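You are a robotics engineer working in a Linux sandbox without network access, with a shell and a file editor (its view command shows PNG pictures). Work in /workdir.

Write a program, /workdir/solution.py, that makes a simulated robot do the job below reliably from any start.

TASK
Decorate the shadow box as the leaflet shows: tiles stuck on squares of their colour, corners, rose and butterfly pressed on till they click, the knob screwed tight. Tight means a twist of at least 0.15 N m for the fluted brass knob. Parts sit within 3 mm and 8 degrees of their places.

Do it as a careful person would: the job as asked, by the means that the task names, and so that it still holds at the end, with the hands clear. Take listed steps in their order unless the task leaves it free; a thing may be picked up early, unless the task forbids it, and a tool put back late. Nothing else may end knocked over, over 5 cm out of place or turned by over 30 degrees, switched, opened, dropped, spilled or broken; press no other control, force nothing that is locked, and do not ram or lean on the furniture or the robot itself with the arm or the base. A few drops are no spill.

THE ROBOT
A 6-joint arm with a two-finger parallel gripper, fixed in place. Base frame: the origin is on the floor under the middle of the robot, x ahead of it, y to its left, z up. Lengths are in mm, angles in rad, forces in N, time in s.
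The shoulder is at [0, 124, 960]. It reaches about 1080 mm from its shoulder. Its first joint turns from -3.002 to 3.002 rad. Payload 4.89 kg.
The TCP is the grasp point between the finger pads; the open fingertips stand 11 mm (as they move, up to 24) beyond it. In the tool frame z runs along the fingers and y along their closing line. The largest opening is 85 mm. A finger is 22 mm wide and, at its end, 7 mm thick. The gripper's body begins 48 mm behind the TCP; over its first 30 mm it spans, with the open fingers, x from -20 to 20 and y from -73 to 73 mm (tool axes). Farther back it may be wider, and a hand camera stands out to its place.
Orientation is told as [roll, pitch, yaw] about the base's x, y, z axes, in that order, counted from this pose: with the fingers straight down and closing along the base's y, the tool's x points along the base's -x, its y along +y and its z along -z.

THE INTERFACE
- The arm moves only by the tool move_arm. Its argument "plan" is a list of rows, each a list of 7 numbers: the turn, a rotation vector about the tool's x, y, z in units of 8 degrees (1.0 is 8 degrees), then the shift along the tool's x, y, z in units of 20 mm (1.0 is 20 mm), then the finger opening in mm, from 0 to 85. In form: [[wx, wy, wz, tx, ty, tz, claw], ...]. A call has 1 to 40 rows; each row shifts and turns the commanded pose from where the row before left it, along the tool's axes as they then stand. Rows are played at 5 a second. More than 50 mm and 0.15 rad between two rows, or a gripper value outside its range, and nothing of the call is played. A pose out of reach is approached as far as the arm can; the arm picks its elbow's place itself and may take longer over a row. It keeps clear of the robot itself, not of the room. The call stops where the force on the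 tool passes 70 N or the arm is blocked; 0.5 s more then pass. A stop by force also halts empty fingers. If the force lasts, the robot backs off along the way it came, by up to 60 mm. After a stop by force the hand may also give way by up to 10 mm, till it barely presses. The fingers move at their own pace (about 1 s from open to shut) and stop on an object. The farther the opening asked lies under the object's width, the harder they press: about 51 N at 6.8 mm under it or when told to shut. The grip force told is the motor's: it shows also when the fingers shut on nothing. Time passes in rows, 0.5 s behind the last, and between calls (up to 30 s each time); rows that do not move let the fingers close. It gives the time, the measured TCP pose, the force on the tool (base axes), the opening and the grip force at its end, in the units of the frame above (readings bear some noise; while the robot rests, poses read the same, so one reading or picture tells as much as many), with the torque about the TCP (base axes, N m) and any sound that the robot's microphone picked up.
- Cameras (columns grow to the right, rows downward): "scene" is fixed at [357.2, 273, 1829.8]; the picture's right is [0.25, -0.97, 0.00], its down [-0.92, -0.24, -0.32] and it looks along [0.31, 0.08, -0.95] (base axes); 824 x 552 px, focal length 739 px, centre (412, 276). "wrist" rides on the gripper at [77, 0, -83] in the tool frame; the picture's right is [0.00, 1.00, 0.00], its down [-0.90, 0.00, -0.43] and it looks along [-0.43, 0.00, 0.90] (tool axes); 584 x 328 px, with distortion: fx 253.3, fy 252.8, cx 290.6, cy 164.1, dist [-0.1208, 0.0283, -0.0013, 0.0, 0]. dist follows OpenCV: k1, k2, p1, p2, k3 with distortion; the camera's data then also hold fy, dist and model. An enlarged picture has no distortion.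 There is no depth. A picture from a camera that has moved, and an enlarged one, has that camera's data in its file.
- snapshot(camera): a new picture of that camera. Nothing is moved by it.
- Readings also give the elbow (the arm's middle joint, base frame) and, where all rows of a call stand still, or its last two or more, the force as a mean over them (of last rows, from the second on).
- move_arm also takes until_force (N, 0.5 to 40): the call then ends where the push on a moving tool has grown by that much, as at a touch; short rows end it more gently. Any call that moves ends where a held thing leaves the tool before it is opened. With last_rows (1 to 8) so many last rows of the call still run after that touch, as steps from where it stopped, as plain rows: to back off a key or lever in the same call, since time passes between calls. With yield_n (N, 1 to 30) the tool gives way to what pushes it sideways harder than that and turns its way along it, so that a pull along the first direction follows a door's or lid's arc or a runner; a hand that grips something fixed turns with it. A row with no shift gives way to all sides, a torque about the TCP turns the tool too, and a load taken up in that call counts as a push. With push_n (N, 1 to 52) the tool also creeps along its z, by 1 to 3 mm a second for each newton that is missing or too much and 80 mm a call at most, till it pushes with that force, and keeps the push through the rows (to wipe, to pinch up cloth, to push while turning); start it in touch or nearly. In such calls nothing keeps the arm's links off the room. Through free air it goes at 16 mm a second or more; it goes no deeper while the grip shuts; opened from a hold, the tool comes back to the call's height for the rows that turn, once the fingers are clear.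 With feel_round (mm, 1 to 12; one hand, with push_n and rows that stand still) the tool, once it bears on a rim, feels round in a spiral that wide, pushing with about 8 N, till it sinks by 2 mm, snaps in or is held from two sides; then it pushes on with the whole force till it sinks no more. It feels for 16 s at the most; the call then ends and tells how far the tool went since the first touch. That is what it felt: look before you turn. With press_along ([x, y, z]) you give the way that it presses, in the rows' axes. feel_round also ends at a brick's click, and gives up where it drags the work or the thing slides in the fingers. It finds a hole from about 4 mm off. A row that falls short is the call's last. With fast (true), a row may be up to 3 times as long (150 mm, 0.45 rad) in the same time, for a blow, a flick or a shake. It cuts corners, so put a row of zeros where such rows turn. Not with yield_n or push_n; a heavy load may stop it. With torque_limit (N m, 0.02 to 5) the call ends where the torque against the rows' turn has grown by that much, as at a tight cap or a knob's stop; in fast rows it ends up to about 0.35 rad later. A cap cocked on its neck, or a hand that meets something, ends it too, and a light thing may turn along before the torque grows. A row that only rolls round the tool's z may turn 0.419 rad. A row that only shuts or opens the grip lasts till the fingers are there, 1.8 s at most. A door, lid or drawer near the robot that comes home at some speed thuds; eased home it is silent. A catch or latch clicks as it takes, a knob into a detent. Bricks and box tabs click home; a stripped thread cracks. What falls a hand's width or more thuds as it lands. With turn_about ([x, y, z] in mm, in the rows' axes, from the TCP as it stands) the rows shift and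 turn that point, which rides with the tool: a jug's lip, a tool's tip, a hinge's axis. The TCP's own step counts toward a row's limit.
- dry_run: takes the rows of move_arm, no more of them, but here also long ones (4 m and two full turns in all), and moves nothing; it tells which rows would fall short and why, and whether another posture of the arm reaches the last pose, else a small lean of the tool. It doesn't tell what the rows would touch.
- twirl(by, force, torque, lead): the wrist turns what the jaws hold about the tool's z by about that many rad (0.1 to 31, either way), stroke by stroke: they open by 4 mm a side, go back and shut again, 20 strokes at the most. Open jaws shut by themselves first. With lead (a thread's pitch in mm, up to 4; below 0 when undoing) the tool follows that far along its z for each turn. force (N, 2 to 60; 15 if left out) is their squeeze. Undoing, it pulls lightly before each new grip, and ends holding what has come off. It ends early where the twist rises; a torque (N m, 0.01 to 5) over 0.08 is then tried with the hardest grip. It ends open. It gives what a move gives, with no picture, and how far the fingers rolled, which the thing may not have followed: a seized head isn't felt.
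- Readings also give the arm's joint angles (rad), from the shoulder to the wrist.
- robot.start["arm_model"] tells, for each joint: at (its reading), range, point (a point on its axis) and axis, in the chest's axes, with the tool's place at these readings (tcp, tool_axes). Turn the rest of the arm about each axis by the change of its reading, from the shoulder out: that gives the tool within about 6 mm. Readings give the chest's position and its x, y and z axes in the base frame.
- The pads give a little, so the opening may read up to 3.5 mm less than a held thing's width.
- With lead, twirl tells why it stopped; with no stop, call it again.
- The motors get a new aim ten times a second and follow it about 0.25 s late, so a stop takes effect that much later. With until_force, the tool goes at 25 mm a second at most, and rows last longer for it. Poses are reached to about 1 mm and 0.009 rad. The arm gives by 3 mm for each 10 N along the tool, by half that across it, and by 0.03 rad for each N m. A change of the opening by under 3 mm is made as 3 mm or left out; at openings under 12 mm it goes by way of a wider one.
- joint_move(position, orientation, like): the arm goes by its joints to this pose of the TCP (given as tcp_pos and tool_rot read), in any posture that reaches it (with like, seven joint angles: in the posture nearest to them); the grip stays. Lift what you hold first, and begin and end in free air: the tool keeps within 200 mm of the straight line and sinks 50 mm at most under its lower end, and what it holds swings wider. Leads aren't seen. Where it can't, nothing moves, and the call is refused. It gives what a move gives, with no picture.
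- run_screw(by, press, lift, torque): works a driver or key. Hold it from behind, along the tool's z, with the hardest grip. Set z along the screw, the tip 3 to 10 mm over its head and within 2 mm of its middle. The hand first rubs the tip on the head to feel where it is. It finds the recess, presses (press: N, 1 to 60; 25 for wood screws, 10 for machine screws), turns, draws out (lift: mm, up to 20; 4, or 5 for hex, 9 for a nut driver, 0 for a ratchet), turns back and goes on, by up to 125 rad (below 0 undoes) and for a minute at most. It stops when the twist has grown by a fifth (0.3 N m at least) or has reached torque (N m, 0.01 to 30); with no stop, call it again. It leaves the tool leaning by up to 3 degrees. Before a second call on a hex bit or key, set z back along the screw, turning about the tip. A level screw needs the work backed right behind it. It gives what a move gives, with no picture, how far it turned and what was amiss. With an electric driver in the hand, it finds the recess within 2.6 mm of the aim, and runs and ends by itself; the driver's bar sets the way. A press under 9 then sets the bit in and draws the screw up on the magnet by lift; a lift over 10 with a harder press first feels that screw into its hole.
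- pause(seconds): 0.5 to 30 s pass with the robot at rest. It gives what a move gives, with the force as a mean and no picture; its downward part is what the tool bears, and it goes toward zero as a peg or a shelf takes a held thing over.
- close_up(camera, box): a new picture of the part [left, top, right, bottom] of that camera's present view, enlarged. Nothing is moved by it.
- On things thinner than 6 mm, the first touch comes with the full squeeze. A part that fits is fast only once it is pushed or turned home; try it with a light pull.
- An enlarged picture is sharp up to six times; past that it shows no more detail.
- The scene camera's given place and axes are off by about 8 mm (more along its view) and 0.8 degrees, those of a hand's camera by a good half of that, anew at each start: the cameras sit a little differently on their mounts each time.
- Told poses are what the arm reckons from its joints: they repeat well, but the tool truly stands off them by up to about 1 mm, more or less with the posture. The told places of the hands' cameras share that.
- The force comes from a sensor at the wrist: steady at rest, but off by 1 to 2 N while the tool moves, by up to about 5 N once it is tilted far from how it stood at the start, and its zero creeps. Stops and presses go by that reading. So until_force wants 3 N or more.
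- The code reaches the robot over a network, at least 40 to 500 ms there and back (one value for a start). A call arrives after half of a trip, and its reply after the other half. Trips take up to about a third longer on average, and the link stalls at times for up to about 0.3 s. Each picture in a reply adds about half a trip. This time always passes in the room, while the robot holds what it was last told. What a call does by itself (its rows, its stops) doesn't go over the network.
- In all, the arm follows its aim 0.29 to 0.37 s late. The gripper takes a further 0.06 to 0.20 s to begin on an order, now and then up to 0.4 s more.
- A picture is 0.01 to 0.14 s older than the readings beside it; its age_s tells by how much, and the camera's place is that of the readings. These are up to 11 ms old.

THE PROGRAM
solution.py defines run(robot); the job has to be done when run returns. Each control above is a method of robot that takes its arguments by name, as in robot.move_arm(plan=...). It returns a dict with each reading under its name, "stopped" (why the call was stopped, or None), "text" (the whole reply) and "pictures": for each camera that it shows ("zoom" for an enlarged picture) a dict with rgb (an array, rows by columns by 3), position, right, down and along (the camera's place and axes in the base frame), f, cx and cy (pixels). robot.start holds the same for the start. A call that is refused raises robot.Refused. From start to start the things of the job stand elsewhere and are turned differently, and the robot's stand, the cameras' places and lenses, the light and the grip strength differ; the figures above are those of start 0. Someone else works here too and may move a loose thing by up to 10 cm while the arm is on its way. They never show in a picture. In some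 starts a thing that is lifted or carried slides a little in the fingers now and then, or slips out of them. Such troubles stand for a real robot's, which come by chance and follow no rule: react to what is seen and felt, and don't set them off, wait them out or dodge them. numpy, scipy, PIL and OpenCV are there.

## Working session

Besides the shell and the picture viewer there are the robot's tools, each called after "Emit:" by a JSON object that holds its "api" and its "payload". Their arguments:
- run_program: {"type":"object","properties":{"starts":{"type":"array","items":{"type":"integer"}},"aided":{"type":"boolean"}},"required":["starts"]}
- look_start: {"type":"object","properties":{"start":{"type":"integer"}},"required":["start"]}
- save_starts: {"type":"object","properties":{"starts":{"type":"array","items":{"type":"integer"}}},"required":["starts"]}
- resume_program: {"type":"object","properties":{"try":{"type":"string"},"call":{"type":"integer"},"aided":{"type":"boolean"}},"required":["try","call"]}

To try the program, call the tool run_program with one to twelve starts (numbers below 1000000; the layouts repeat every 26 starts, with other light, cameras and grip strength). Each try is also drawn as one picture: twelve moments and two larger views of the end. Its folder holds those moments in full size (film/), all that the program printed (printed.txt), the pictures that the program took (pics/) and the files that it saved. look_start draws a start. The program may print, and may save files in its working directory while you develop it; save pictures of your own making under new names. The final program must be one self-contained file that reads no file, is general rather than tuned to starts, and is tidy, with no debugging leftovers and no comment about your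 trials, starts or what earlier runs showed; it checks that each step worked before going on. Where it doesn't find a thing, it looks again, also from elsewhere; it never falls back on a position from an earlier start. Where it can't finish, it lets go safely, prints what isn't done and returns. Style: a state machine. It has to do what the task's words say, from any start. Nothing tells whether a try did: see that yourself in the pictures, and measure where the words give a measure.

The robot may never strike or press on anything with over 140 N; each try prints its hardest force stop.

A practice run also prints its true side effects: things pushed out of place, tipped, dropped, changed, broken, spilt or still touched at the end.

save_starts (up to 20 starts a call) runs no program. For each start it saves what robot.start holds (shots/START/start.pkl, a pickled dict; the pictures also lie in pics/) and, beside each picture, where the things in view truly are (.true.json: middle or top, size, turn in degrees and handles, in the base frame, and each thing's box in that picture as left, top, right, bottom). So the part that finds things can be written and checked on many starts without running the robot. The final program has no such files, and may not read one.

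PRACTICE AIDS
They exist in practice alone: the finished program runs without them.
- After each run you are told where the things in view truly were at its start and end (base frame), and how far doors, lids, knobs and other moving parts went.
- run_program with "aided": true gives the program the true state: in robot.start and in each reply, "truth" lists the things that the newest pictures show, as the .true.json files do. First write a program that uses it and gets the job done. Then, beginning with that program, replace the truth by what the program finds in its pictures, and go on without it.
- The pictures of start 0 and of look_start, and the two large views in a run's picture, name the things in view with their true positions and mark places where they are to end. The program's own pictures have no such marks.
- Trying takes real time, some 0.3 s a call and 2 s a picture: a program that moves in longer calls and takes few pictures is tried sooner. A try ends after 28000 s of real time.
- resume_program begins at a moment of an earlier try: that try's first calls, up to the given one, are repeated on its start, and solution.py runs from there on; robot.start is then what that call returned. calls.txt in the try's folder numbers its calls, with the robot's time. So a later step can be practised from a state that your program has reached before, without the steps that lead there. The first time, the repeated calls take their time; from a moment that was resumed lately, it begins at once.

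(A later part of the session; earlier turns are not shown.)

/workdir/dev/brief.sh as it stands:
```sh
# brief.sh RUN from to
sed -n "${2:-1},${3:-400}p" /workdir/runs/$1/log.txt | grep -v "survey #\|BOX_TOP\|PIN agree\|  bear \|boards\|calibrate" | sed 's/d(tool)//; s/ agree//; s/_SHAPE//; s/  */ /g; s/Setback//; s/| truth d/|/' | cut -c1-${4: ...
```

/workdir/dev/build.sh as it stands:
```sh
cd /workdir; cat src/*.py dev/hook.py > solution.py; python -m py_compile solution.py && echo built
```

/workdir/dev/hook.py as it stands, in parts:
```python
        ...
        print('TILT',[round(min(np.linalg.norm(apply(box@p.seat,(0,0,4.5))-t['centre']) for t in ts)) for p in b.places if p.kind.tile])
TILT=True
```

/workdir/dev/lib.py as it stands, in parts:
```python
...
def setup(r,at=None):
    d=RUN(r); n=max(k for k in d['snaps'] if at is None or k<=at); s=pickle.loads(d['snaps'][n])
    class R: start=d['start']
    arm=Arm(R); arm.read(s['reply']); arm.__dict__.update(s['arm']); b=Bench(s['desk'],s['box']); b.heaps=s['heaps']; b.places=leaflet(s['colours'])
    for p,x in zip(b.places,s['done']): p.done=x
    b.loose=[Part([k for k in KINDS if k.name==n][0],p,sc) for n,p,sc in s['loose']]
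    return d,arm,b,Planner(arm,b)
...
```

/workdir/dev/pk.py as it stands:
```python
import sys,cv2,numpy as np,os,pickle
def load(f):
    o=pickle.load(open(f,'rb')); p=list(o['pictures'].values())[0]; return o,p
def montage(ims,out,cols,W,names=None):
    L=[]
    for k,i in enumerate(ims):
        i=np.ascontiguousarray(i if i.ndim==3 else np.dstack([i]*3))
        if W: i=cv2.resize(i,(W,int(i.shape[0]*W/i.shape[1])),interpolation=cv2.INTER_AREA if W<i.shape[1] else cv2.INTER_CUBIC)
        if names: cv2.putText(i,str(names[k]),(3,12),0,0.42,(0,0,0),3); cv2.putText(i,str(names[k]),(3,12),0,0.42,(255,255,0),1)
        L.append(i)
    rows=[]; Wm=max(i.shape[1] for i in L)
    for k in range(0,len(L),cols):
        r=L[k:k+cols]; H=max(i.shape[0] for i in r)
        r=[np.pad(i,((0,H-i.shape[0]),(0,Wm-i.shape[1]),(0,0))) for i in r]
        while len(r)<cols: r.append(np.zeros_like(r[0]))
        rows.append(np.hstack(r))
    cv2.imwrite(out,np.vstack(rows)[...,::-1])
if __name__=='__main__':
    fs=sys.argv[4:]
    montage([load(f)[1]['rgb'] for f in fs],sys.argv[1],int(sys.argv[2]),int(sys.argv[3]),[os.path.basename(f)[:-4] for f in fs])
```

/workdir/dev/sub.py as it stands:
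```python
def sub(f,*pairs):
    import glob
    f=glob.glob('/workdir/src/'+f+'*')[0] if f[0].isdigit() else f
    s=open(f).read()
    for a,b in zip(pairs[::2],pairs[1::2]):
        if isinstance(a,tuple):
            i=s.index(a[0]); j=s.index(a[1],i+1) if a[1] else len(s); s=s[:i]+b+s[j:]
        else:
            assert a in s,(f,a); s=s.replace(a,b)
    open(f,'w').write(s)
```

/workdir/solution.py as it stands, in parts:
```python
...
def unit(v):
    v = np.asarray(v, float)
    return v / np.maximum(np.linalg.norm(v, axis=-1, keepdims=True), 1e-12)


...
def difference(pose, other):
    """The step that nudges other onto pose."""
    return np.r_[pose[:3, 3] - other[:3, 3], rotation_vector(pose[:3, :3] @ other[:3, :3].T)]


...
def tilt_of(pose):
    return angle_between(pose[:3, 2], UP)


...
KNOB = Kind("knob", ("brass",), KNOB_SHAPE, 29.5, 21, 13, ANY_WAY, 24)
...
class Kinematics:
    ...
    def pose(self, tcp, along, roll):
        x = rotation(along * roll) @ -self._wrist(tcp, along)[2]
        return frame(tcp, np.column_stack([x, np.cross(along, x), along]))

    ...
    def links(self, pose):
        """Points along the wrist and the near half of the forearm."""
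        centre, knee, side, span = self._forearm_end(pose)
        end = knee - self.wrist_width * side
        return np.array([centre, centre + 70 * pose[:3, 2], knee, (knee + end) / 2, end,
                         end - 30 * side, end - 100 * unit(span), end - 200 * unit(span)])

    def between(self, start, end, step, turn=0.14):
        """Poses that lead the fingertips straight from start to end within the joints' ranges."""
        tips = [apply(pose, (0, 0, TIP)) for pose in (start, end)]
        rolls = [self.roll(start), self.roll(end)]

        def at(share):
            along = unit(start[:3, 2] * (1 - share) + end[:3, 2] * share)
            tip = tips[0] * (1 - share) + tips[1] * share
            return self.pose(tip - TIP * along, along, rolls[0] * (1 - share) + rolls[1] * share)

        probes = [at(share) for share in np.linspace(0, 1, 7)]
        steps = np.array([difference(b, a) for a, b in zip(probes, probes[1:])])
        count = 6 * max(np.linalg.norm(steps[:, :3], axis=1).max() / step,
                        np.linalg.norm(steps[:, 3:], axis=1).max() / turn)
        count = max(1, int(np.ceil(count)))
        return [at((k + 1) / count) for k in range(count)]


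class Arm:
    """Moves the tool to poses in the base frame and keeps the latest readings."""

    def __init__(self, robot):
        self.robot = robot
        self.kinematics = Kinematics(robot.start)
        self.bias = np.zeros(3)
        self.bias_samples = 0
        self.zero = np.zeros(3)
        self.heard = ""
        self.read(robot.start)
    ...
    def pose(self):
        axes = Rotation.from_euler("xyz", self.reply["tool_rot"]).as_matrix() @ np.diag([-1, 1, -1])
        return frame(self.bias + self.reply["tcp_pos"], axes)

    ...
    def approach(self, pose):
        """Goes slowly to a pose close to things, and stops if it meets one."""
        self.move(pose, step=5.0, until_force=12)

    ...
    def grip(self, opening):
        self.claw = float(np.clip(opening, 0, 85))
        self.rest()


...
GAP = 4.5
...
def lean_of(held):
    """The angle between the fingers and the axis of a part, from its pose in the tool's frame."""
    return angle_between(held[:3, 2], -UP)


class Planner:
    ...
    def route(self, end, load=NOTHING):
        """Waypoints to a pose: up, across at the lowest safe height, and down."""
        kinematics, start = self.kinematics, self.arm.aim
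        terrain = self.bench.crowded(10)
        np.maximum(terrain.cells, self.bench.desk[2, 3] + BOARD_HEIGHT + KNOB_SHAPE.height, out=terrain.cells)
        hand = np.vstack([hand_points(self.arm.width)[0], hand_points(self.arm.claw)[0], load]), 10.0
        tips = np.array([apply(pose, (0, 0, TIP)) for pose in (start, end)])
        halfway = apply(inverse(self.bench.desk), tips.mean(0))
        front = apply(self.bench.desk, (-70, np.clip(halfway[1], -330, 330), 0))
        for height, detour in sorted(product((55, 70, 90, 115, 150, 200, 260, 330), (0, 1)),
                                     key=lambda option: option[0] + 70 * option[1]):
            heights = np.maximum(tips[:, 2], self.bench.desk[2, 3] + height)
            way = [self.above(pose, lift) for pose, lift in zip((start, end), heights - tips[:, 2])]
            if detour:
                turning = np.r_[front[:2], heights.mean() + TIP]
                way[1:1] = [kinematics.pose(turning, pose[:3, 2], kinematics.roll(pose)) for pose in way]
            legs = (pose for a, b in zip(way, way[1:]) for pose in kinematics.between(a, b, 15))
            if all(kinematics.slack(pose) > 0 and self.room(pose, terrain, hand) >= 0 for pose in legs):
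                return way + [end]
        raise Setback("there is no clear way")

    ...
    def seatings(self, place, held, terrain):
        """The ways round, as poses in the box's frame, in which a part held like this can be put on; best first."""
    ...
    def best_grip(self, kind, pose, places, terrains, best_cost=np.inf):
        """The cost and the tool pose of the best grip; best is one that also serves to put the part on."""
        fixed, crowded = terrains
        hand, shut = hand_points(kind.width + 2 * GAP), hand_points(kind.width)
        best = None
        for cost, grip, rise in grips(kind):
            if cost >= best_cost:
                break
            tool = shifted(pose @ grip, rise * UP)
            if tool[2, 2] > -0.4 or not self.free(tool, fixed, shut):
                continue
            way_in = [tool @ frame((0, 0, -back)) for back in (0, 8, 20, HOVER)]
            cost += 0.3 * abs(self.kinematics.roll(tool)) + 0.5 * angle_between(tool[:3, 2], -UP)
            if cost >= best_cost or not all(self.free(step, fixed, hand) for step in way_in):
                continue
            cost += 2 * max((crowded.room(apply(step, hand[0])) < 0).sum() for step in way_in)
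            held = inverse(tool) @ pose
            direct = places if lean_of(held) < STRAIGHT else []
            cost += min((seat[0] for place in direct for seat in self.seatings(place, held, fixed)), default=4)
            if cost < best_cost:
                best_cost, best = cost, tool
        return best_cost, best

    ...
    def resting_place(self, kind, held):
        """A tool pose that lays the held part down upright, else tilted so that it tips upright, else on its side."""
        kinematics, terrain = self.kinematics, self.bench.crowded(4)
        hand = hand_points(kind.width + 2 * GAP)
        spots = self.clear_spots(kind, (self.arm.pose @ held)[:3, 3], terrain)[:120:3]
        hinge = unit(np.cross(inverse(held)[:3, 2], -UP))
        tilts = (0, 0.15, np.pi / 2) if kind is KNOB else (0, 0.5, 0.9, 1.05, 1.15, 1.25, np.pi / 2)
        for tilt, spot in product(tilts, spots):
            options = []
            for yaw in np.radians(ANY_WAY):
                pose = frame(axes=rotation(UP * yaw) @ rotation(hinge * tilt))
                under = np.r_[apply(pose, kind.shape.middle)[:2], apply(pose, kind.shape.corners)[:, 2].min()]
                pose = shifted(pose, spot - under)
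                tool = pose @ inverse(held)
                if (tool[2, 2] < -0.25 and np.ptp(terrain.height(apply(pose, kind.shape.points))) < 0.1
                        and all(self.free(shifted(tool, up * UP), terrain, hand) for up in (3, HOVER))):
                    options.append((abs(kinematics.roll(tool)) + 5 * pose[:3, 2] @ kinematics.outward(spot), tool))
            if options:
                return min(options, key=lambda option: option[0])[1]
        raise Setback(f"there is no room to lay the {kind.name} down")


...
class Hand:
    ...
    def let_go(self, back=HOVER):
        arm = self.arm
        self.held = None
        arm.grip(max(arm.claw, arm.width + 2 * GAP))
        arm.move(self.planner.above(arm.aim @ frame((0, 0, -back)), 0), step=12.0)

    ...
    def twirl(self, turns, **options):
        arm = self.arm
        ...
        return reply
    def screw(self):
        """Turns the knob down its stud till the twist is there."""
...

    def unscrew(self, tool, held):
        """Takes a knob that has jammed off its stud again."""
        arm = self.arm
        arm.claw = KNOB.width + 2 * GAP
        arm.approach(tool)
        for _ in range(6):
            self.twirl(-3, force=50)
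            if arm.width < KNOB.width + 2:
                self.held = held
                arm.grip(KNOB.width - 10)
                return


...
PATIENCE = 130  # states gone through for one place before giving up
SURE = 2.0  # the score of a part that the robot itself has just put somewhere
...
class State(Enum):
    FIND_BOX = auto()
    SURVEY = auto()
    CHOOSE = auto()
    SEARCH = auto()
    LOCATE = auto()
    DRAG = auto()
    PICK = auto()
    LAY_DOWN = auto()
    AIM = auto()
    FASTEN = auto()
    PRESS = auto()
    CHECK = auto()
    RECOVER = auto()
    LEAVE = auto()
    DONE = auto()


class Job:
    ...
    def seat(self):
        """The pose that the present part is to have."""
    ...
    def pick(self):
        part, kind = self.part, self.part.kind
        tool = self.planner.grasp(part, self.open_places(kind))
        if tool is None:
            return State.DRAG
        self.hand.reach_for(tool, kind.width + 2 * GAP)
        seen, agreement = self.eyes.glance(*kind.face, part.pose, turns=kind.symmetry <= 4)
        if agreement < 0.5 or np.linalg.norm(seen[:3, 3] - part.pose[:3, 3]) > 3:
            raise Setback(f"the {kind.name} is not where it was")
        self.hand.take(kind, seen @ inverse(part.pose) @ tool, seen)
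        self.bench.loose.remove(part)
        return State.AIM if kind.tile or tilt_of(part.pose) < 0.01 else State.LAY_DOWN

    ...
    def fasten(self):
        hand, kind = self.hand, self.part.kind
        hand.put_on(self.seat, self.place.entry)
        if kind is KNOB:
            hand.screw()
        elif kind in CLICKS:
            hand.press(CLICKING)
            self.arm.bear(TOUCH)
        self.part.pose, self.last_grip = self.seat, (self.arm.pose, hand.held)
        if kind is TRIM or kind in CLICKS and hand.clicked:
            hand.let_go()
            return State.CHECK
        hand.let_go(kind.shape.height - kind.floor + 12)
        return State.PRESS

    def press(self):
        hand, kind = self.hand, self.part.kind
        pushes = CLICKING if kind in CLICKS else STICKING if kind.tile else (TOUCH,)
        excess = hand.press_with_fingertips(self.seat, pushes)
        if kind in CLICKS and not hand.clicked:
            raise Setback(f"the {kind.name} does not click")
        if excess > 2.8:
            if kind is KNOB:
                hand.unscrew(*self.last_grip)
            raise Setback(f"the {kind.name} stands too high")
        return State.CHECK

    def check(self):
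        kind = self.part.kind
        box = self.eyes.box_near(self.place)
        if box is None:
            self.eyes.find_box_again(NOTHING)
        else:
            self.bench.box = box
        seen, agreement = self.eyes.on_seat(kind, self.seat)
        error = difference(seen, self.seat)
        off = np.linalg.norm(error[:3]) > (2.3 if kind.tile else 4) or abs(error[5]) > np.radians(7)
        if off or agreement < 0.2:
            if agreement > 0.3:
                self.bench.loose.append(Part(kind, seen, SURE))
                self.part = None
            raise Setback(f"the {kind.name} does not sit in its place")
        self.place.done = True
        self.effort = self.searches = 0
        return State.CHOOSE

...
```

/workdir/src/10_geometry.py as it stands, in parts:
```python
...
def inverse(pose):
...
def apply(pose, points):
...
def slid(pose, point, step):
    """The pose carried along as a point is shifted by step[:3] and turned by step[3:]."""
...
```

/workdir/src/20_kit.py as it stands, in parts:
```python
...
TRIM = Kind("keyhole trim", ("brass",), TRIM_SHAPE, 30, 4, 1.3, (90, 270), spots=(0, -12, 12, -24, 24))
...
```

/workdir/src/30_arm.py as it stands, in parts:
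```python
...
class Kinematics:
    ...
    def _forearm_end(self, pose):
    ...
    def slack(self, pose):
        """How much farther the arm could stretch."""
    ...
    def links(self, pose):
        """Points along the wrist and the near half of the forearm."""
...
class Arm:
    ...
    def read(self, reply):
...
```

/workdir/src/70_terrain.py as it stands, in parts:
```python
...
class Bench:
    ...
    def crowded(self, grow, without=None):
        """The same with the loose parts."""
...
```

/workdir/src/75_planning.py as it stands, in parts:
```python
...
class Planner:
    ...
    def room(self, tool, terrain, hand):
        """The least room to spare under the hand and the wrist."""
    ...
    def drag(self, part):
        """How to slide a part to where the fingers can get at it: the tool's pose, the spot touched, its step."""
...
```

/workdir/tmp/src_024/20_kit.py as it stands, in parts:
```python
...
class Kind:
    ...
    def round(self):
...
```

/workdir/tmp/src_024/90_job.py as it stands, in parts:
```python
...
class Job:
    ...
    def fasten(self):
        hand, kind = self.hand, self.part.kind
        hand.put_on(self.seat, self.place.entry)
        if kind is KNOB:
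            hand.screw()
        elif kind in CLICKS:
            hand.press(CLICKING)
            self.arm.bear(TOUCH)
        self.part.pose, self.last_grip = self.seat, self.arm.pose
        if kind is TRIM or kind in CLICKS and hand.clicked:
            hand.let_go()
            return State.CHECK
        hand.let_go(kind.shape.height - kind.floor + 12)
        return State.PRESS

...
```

View /workdir/tmp/a.png

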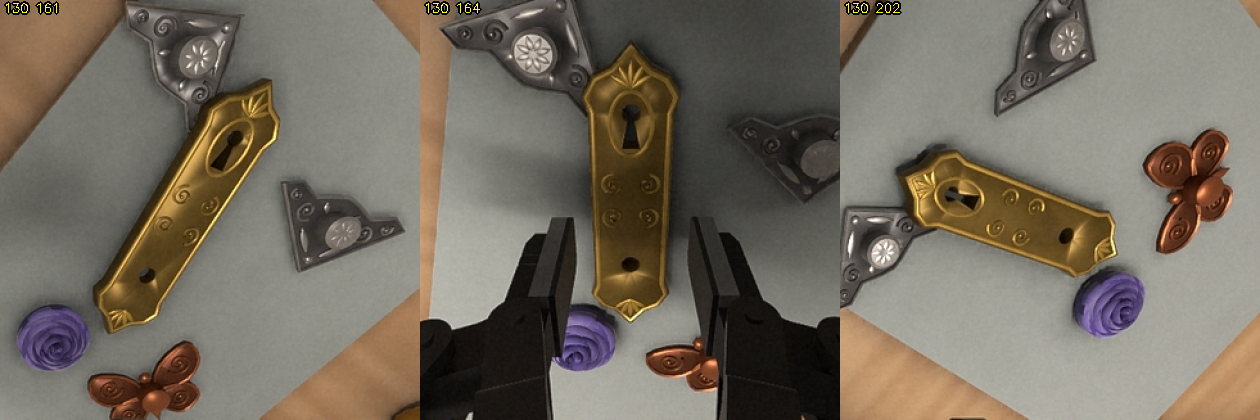

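```bash
cd /workdir; sed -n 164,173p runs/026_start136/calls.txt | cut -c1-250; cat > dev/t15.py <<'E'
exec(open('/workdir/dev/lib.py').read())
d,arm,b,pl=setup('026_start136',160)
f=d['fits']; part=[p for p in b.loose if p.kind is TRIM][0]; part.pose=f[26]['pose']
tool,point,step=pl.drag(part); K=arm.kinematics; T=b.crowded(0)
print(step,b.desk[:3,3],b.box[:3,3])
for s in (0,0.25,0.5,0.75,1):
    t=slid(tool,point,step*s); L=K.links(t)
    print(s,'slack %.0f'%K.slack(t),T.room(L[:,None]+pl.link).min(1), 'z over desk',L[:,2]-b.desk[2,3], 'side', K._forearm_end(t)[2]@t[:3,2])
    print('    ',apply(inverse(b.box),L)[:,:2].round().tolist())
print(d['start']['arm_model'])
E
python3 dev/t15.py
```

```text
164 348.6 s close_up
165 380.6 s move_arm
166 389.3 s move_arm
167 390.5 s move_arm
168 394.0 s move_arm
169 395.4 s move_arm
170 396.7 s move_arm
171 402.2 s move_arm
172 404.4 s move_arm
173 413.1 s move_armTraceback (most recent call last):
  File "/workdir/dev/t15.py", line 2, in <module>
    d,arm,b,pl=setup('026_start136',160)
               ~~~~~^^^^^^^^^^^^^^^^^^^^
  File "<string>", line 24, in setup
  File "/workdir/src/20_kit.py", line 134, in leaflet
    return ([Place(2, TILES[colour], frame((x, y, 0))) for (x, y), colour in zip(SQUARES, square_colours)]
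                      ~~~~~^^^^^^^^
KeyError: 'brass'
```

View /workdir/runs/026_start136/film.png

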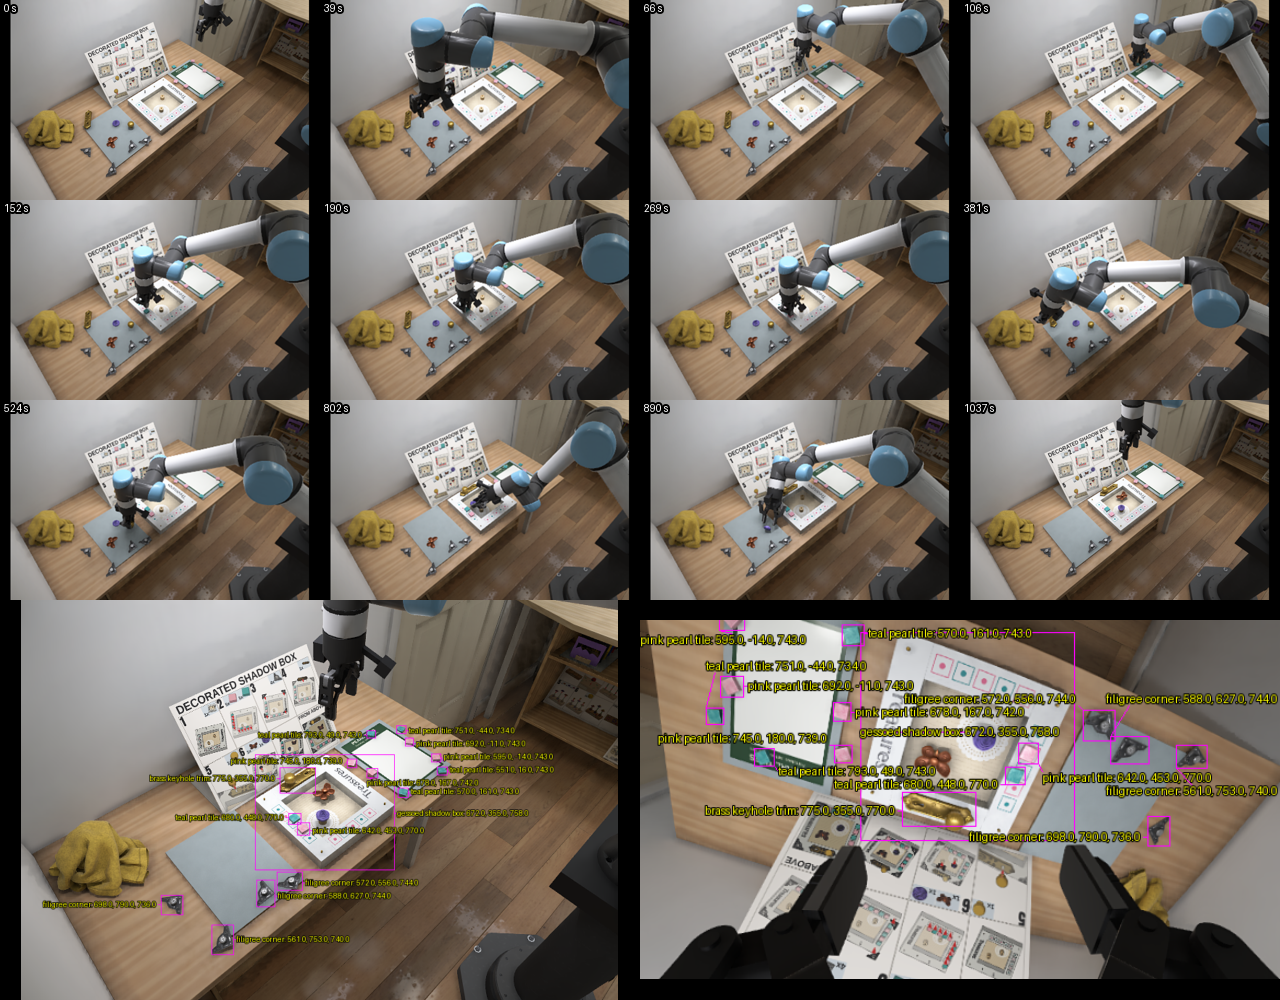

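```bash
cd /workdir; sed -i "s/b.places=leaflet(s\['colours'\])$/b.places=leaflet([c if c in TILES else 'pink' for c in (s['colours']+['pink']*10)[:10]])/" dev/lib.py; cat >> dev/t15.py <<'E'
E
sed -i "s/^f=d\['fits'\]/for k,p in enumerate(b.places): p.done=k in (1,2)\nf=d['fits']/" dev/t15.py; python3 dev/t15.py
```

```text
[-21.65 -12.5    0.     0.     0.     0.8 ] [690.92 350.14 729.92] [673.39 355.8  765.92]
0 slack 10 [123.92  80.41  33.66  33.66  19.43  19.43  49.86  65.07] z over desk [183.92 140.41 107.43 107.43 107.43 107.43 122.63 137.84] side -0.2617186785168263
     [[-255.0, 8.0], [-270.0, 61.0], [-217.0, -44.0], [-166.0, -7.0], [-114.0, 30.0], [-90.0, 48.0], [-56.0, -50.0], [1.0, -130.0]]
0.25 slack 30 [123.92  69.11  38.71  30.71  30.71  32.96  48.76  64.55] z over desk [183.92 140.41 105.73 105.73 105.73 105.73 121.53 137.32] side -0.07466911544540225
     [[-214.0, 17.0], [-240.0, 66.0], [-180.0, -35.0], [-127.0, -0.0], [-74.0, 34.0], [-49.0, 51.0], [-20.0, -48.0], [34.0, -131.0]]
0.5 slack 42 [116.9   80.41  24.18  17.95  33.18  33.18  63.97  50.  ] z over desk [183.92 140.41 105.95 105.95 105.95 105.95 121.97 138.  ] side 0.11892948951019562
     [[-177.0, 33.0], [-212.0, 75.0], [-145.0, -21.0], [-91.0, 11.0], [-36.0, 43.0], [-10.0, 58.0], [14.0, -42.0], [64.0, -127.0]]
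0.75 slack 48 [111.15  80.41  11.16  35.39  35.39  35.39  51.24  51.86] z over desk [183.92 140.41 108.16 108.16 108.16 108.16 124.01 139.86] side 0.3047303966728169
     [[-145.0, 55.0], [-187.0, 90.0], [-115.0, -3.0], [-58.0, 27.0], [-2.0, 56.0], [24.0, 70.0], [44.0, -31.0], [90.0, -118.0]]
1 slack 47 [95.92 88.41 24.91 40.14 40.14 24.91 55.35 55.33] z over desk [183.92 140.41 112.91 112.91 112.91 112.91 128.12 143.33] side 0.46943549695044307
     [[-119.0, 82.0], [-167.0, 108.0], [-89.0, 19.0], [-31.0, 46.0], [26.0, 73.0], [53.0, 86.0], [68.0, -16.0], [111.0, -106.0]]
{'at': [-0.02601, 0.20385, 0.0, 1.54287, 1.74812, 1.57184, -0.02618], 'range': [[-2.96706, 2.96706], [-1.65806, 1.95477], [0.0, 0.0], [0.03491, 2.86234], [-1.15192, 4.76475], [-2.96706, 2.96706], [-3.05433, 3.05433]], 'point': [[60.0, 0.0, 0.0], [63.6, 138.0, 0.0], [63.6, 138.0, 0.0], [146.2, 4.8, 416.2], [532.0, -5.3, 347.6], [535.3, 121.7, 347.6], [635.4, 119.0, 247.7]], 'axis': [[0.0, 0.0, 1.0], [0.026, 0.9997, 0.0], [0.0, 0.0, 0.0], [0.026, 0.9997, 0.0], [-0.026, -0.9997, 0.0], [-0.9997, 0.026, -0.0015], [0.0014, -0.001, -1.0]], 'slides': [False, False, False, False, False, False, False], 'tcp': [635.6, 118.8, 105.7], 'tool_axes': [[-1.0, -0.0001, -0.0014], [-0.0001, 1.0, -0.001], [0.0014, -0.001, -1.0]]}
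```

View /workdir/runs/026_start136/film/07_381s.png

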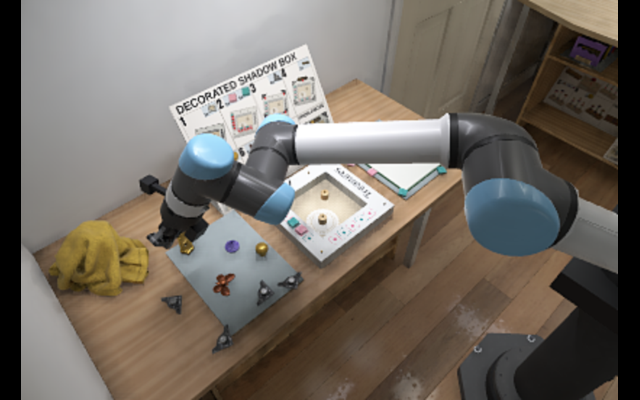

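```bash
cd /workdir; sh dev/brief.sh 026_start137 1 400 170 | grep -v "fit\[" | awk '/droprose/{f=1} f' | head -40; echo; sh dev/brief.sh 026_start132 160 290 150 | grep -v "fit\[" | head -50
```

```text
 FORCED droprose
 !! aim ('forced drop') w 24.4
 RECOVER #248 
LOCATE #252 rose
 locate[44] #256 rose 0.82 [ 575.7 -352.1 754.8] yaw 73 tilt 124.0 
 grasp lean 145 tooltilt 32 roll 0.0 slack 400
 took w 34.6 [ 3.15 0. 18.86]
 LAY_DOWN #267 
 !! lay_down ('there is no room to lay the rose down') w 34.6
 RECOVER #267 
 LAY_DOWN #269 
 !! lay_down ('there is no room to lay the rose down') w 34.6
 !! recover ('there is no room to lay the rose down') w 34.6
 RECOVER #269 
 LAY_DOWN #271 
 !! lay_down ('there is no room to lay the rose down') w 34.6
 !! recover ('there is no room to lay the rose down') w 34.6
 RECOVER #271 
 LAY_DOWN #273 
 !! lay_down ('there is no room to lay the rose down') w 34.6
 !! recover ('there is no room to lay the rose down') w 34.6
 RECOVER #273 
 LAY_DOWN #275 
 !! lay_down ('there is no room to lay the rose down') w 34.6
 !! recover ('there is no room to lay the rose down') w 34.6
 RECOVER #275 
 LAY_DOWN #277 
 !! lay_down ('there is no room to lay the rose down') w 34.6
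 !! recover ('there is no room to lay the rose down') w 34.6
 RECOVER #277 
 LAY_DOWN #279 
 !! lay_down ('there is no room to lay the rose down') w 34.6
 !! recover ('there is no room to lay the rose down') w 34.6
 RECOVER #279 
 LAY_DOWN #281 
 !! lay_down ('there is no room to lay the rose down') w 34.6
 !! recover ('there is no room to lay the rose down') w 34.6
 RECOVER #281 
 LAY_DOWN #283 
 !! lay_down ('there is no room to lay the rose down') w 34.6

 grasp lean 0 tooltilt 0 roll 0.1 slack 96
 !! pick ('the rose is not where it was') w 42.8
 RECOVER #363 
LOCATE #367 rose
 locate[57] #371 rose 0.98 [489.7 666.1 737.8] yaw 3 tilt 0.0 
 grasp lean 0 tooltilt 0 roll -0.0 slack 134
 took w 35.3 [ 0.26 0. 24.9 ]
 AIM #382 
 FORCED droprose
 !! aim ('forced drop') w 24.5
 RECOVER #385 
LOCATE #389 rose
 locate[59] #393 rose 0.60 [583.6 420.4 735.5] yaw 12 tilt 0.0 
 !! locate ('no rose lies where one seemed to') w 85.1
 RECOVER #393 
LOCATE #397 rose
 locate[60] #401 rose 0.65 [584. 420. 735.2] yaw 12 tilt 0.0 
 DRAG #401 
 drag tooltilt 0 [-12.5 -21.65 0. 0. 0. 0. ] to [571.49 398.36 735.18]
 #407 move_arm {'push_n': 5.0} z771.7 F [0.4, 1.0, 4.8] M [-0.06, 0.03, -0.01] w 0.0 
LOCATE #408 rose
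 locate[61] #412 rose 0.61 [583.6 420.1 735.1] yaw -3 tilt 0.0 
 !! locate ('no rose lies where one seemed to') w 85.1
 RECOVER #412 
LOCATE #416 butterfly
 locate[62] #420 butterfly 0.87 [633.4 682. 738. ] yaw -90 tilt 0.0 
 grasp lean 0 tooltilt 0 roll 0.7 slack 35
 took w 14.0 [ 0.22 0. 28.66]
 AIM #428 
 FASTEN #432 
 #448 move_arm {'push_n': 10.0, 'feel_round': 5.0} z785.3 F [-1.02, -0.26, 6.58] M [0.05, 0.0, -0.02] w 14.0 the tool went since the first touch: [1.5
 put_on [ 0.98 0.24 -0.09] F [-0.5 -0.7 3.18]
LOCATE #459 rose
 locate[70] #463 rose 0.63 [583.1 419.7 735.1] yaw 12 tilt 0.0 
 DRAG #463 
 drag tooltilt 0 [-12.5 -21.65 0. 0. 0. 0. ] to [570.62 398.03 735.05]
 #469 move_arm {'push_n': 5.0} z771.7 F [0.7, 0.4, 2.9] M [-0.01, 0.08, 0.01] w 0.0 
LOCATE #470 rose
 locate[71] #474 rose 0.62 [583.9 419.4 735.1] yaw -2 tilt 0.0 
 DRAG #474 
 drag tooltilt 0 [-12.5 -21.65 0. 0. 0. 0. ] to [571.41 397.76 735.13]
 #480 move_arm {'push_n': 5.0} z772.2 F [0.5, 0.3, 2.8] M [-0.01, 0.08, 0.01] w 0.0 
LOCATE #481 rose
 locate[72] #485 rose 0.64 [583.8 418.5 734.9] yaw -3 tilt 0.0 
 DRAG #485 
 drag tooltilt 0 [-12.5 -21.65 0. 0. 0. 0. ] to [571.27 396.85 734.9 ]
 #491 move_arm {'push_n': 5.0} z772.0 F [0.3, 1.1, 2.4] M [-0.09, 0.02, -0.04] w 0.0 
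LOCATE #492 rose
 locate[73] #496 rose 0.63 [583.5 418.2 735.3] yaw 1 tilt 0.0 
 DRAG #496 
```

```bash
cd /workdir; cat > tmp/e.py <<'E'
exec(open('/workdir/dev/sub.py').read())
sub('30',
'''        return np.array([centre, centre + 70 * pose[:3, 2], knee, (knee + end) / 2, end,
                         end - 30 * side, end - 100 * unit(span), end - 200 * unit(span)])''',
'''        return np.array([centre + 70 * pose[:3, 2], centre, knee + 35 * unit(knee - centre), knee, (knee + end) / 2,
                         end, end - 35 * side, end - 100 * unit(span), end - 200 * unit(span)])''',
('        probes = [at(share)','\n\nclass Arm'),
'''        count = 1
        while True:
            poses = [at(share) for share in np.linspace(0, 1, count + 1)]
            steps = np.reshape([difference(b, a) for a, b in zip(poses, poses[1:])], (-1, 2, 3))
            excess = (np.linalg.norm(steps, axis=2) / (step, turn)).max()
            if excess <= 1 or count > 200:
                return poses[1:]
            count = int(np.ceil(count * excess))
''')
sub('75',
'''            cost += min((seat[0] for place in direct for seat in self.seatings(place, held, fixed)), default=4)
''',
'''            cost += min((seat[0] for place in direct for seat in self.seatings(place, held, fixed)), default=4)
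            camera_beneath = held[0, 2] < 0 and lean_of(held) > 1
            cost += 8 * camera_beneath
''',
'''tilts = (0, 0.15, np.pi / 2) if kind is KNOB else (0, 0.5, 0.9, 1.05, 1.15, 1.25, np.pi / 2)
        for tilt, spot in product(tilts, spots):''',
'''tilts = (0, 0.15, 1.57) if kind is KNOB else (0, 0.5, 0.9, 1.05, 1.15, 1.25, 1.57)
        for tilt, spot in product(tilts + (lean_of(held),), spots):''',
'else tilted so that it tips upright, else on its side.','else so that it tips upright, else anyhow.',
'kinematics.slack(pose) > 0 and self.room','kinematics.slack(pose) > 0 and self.room')
sub('85',
('    def unscrew',None),
'''    def screw_again(self, tool):
        """Backs a knob that has jammed off by two turns, and turns it down anew."""
        self.arm.claw = KNOB.width + 2 * GAP
        self.arm.approach(tool)
        self.twirl(-2, force=50)
        self.arm.grip(KNOB.width - 10)
        self.screw()


''')
sub('90',
'''        return State.AIM if kind.tile or tilt_of(part.pose) < 0.01 else State.LAY_DOWN''',
'''        level = tilt_of(part.pose) < (0.13 if part.score == SURE else 0.01)
        return State.AIM if level or kind.tile else State.LAY_DOWN''',
'''self.part.pose, self.last_grip = self.seat, (self.arm.pose, hand.held)''','''self.part.pose, self.last_grip = self.seat, self.arm.pose''',
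'''        if excess > 2.8:
            if kind is KNOB:
                hand.unscrew(*self.last_grip)
''','''        if excess > 2.8 and kind is KNOB:
            return State.RESCREW
        if excess > 2.8:
''',
'''    def check(self):''','''    def rescrew(self):
        self.effort += PATIENCE // 3
        self.hand.screw_again(self.last_grip)
        self.hand.let_go()
        return State.PRESS

    def check(self):''',
'''    PRESS = auto()
''','''    PRESS = auto()
    RESCREW = auto()
''')
E
python3 tmp/e.py; sed -i 's/^TILT=True/TILT=False/' dev/hook.py; sh dev/build.sh; python3 -c "import solution"; python3 dev/t15.py | head -3; tail -3 solution.py
```

```text
built
[-21.65 -12.5    0.     0.     0.     0.4 ] [690.92 350.14 729.92] [673.39 355.8  765.92]
0 slack 19 [ 97.52 148.74  44.09  66.91  52.68  67.91  67.91  93.88  75.08] z over desk [157.52 208.74 116.86 140.68 140.68 140.68 140.68 151.88 163.08] side -0.050662587582814854
     [[-237.0, 94.0], [-215.0, 52.0], [-163.0, -32.0], [-176.0, -10.0], [-123.0, 23.0], [-69.0, 57.0], [-39.0, 75.0], [-16.0, -27.0], [37.0, -112.0]]
        print('TILT',[round(min(np.linalg.norm(apply(box@p.seat,(0,0,4.5))-t['centre']) for t in ts)) for p in b.places if p.kind.tile])
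TILT=False
```

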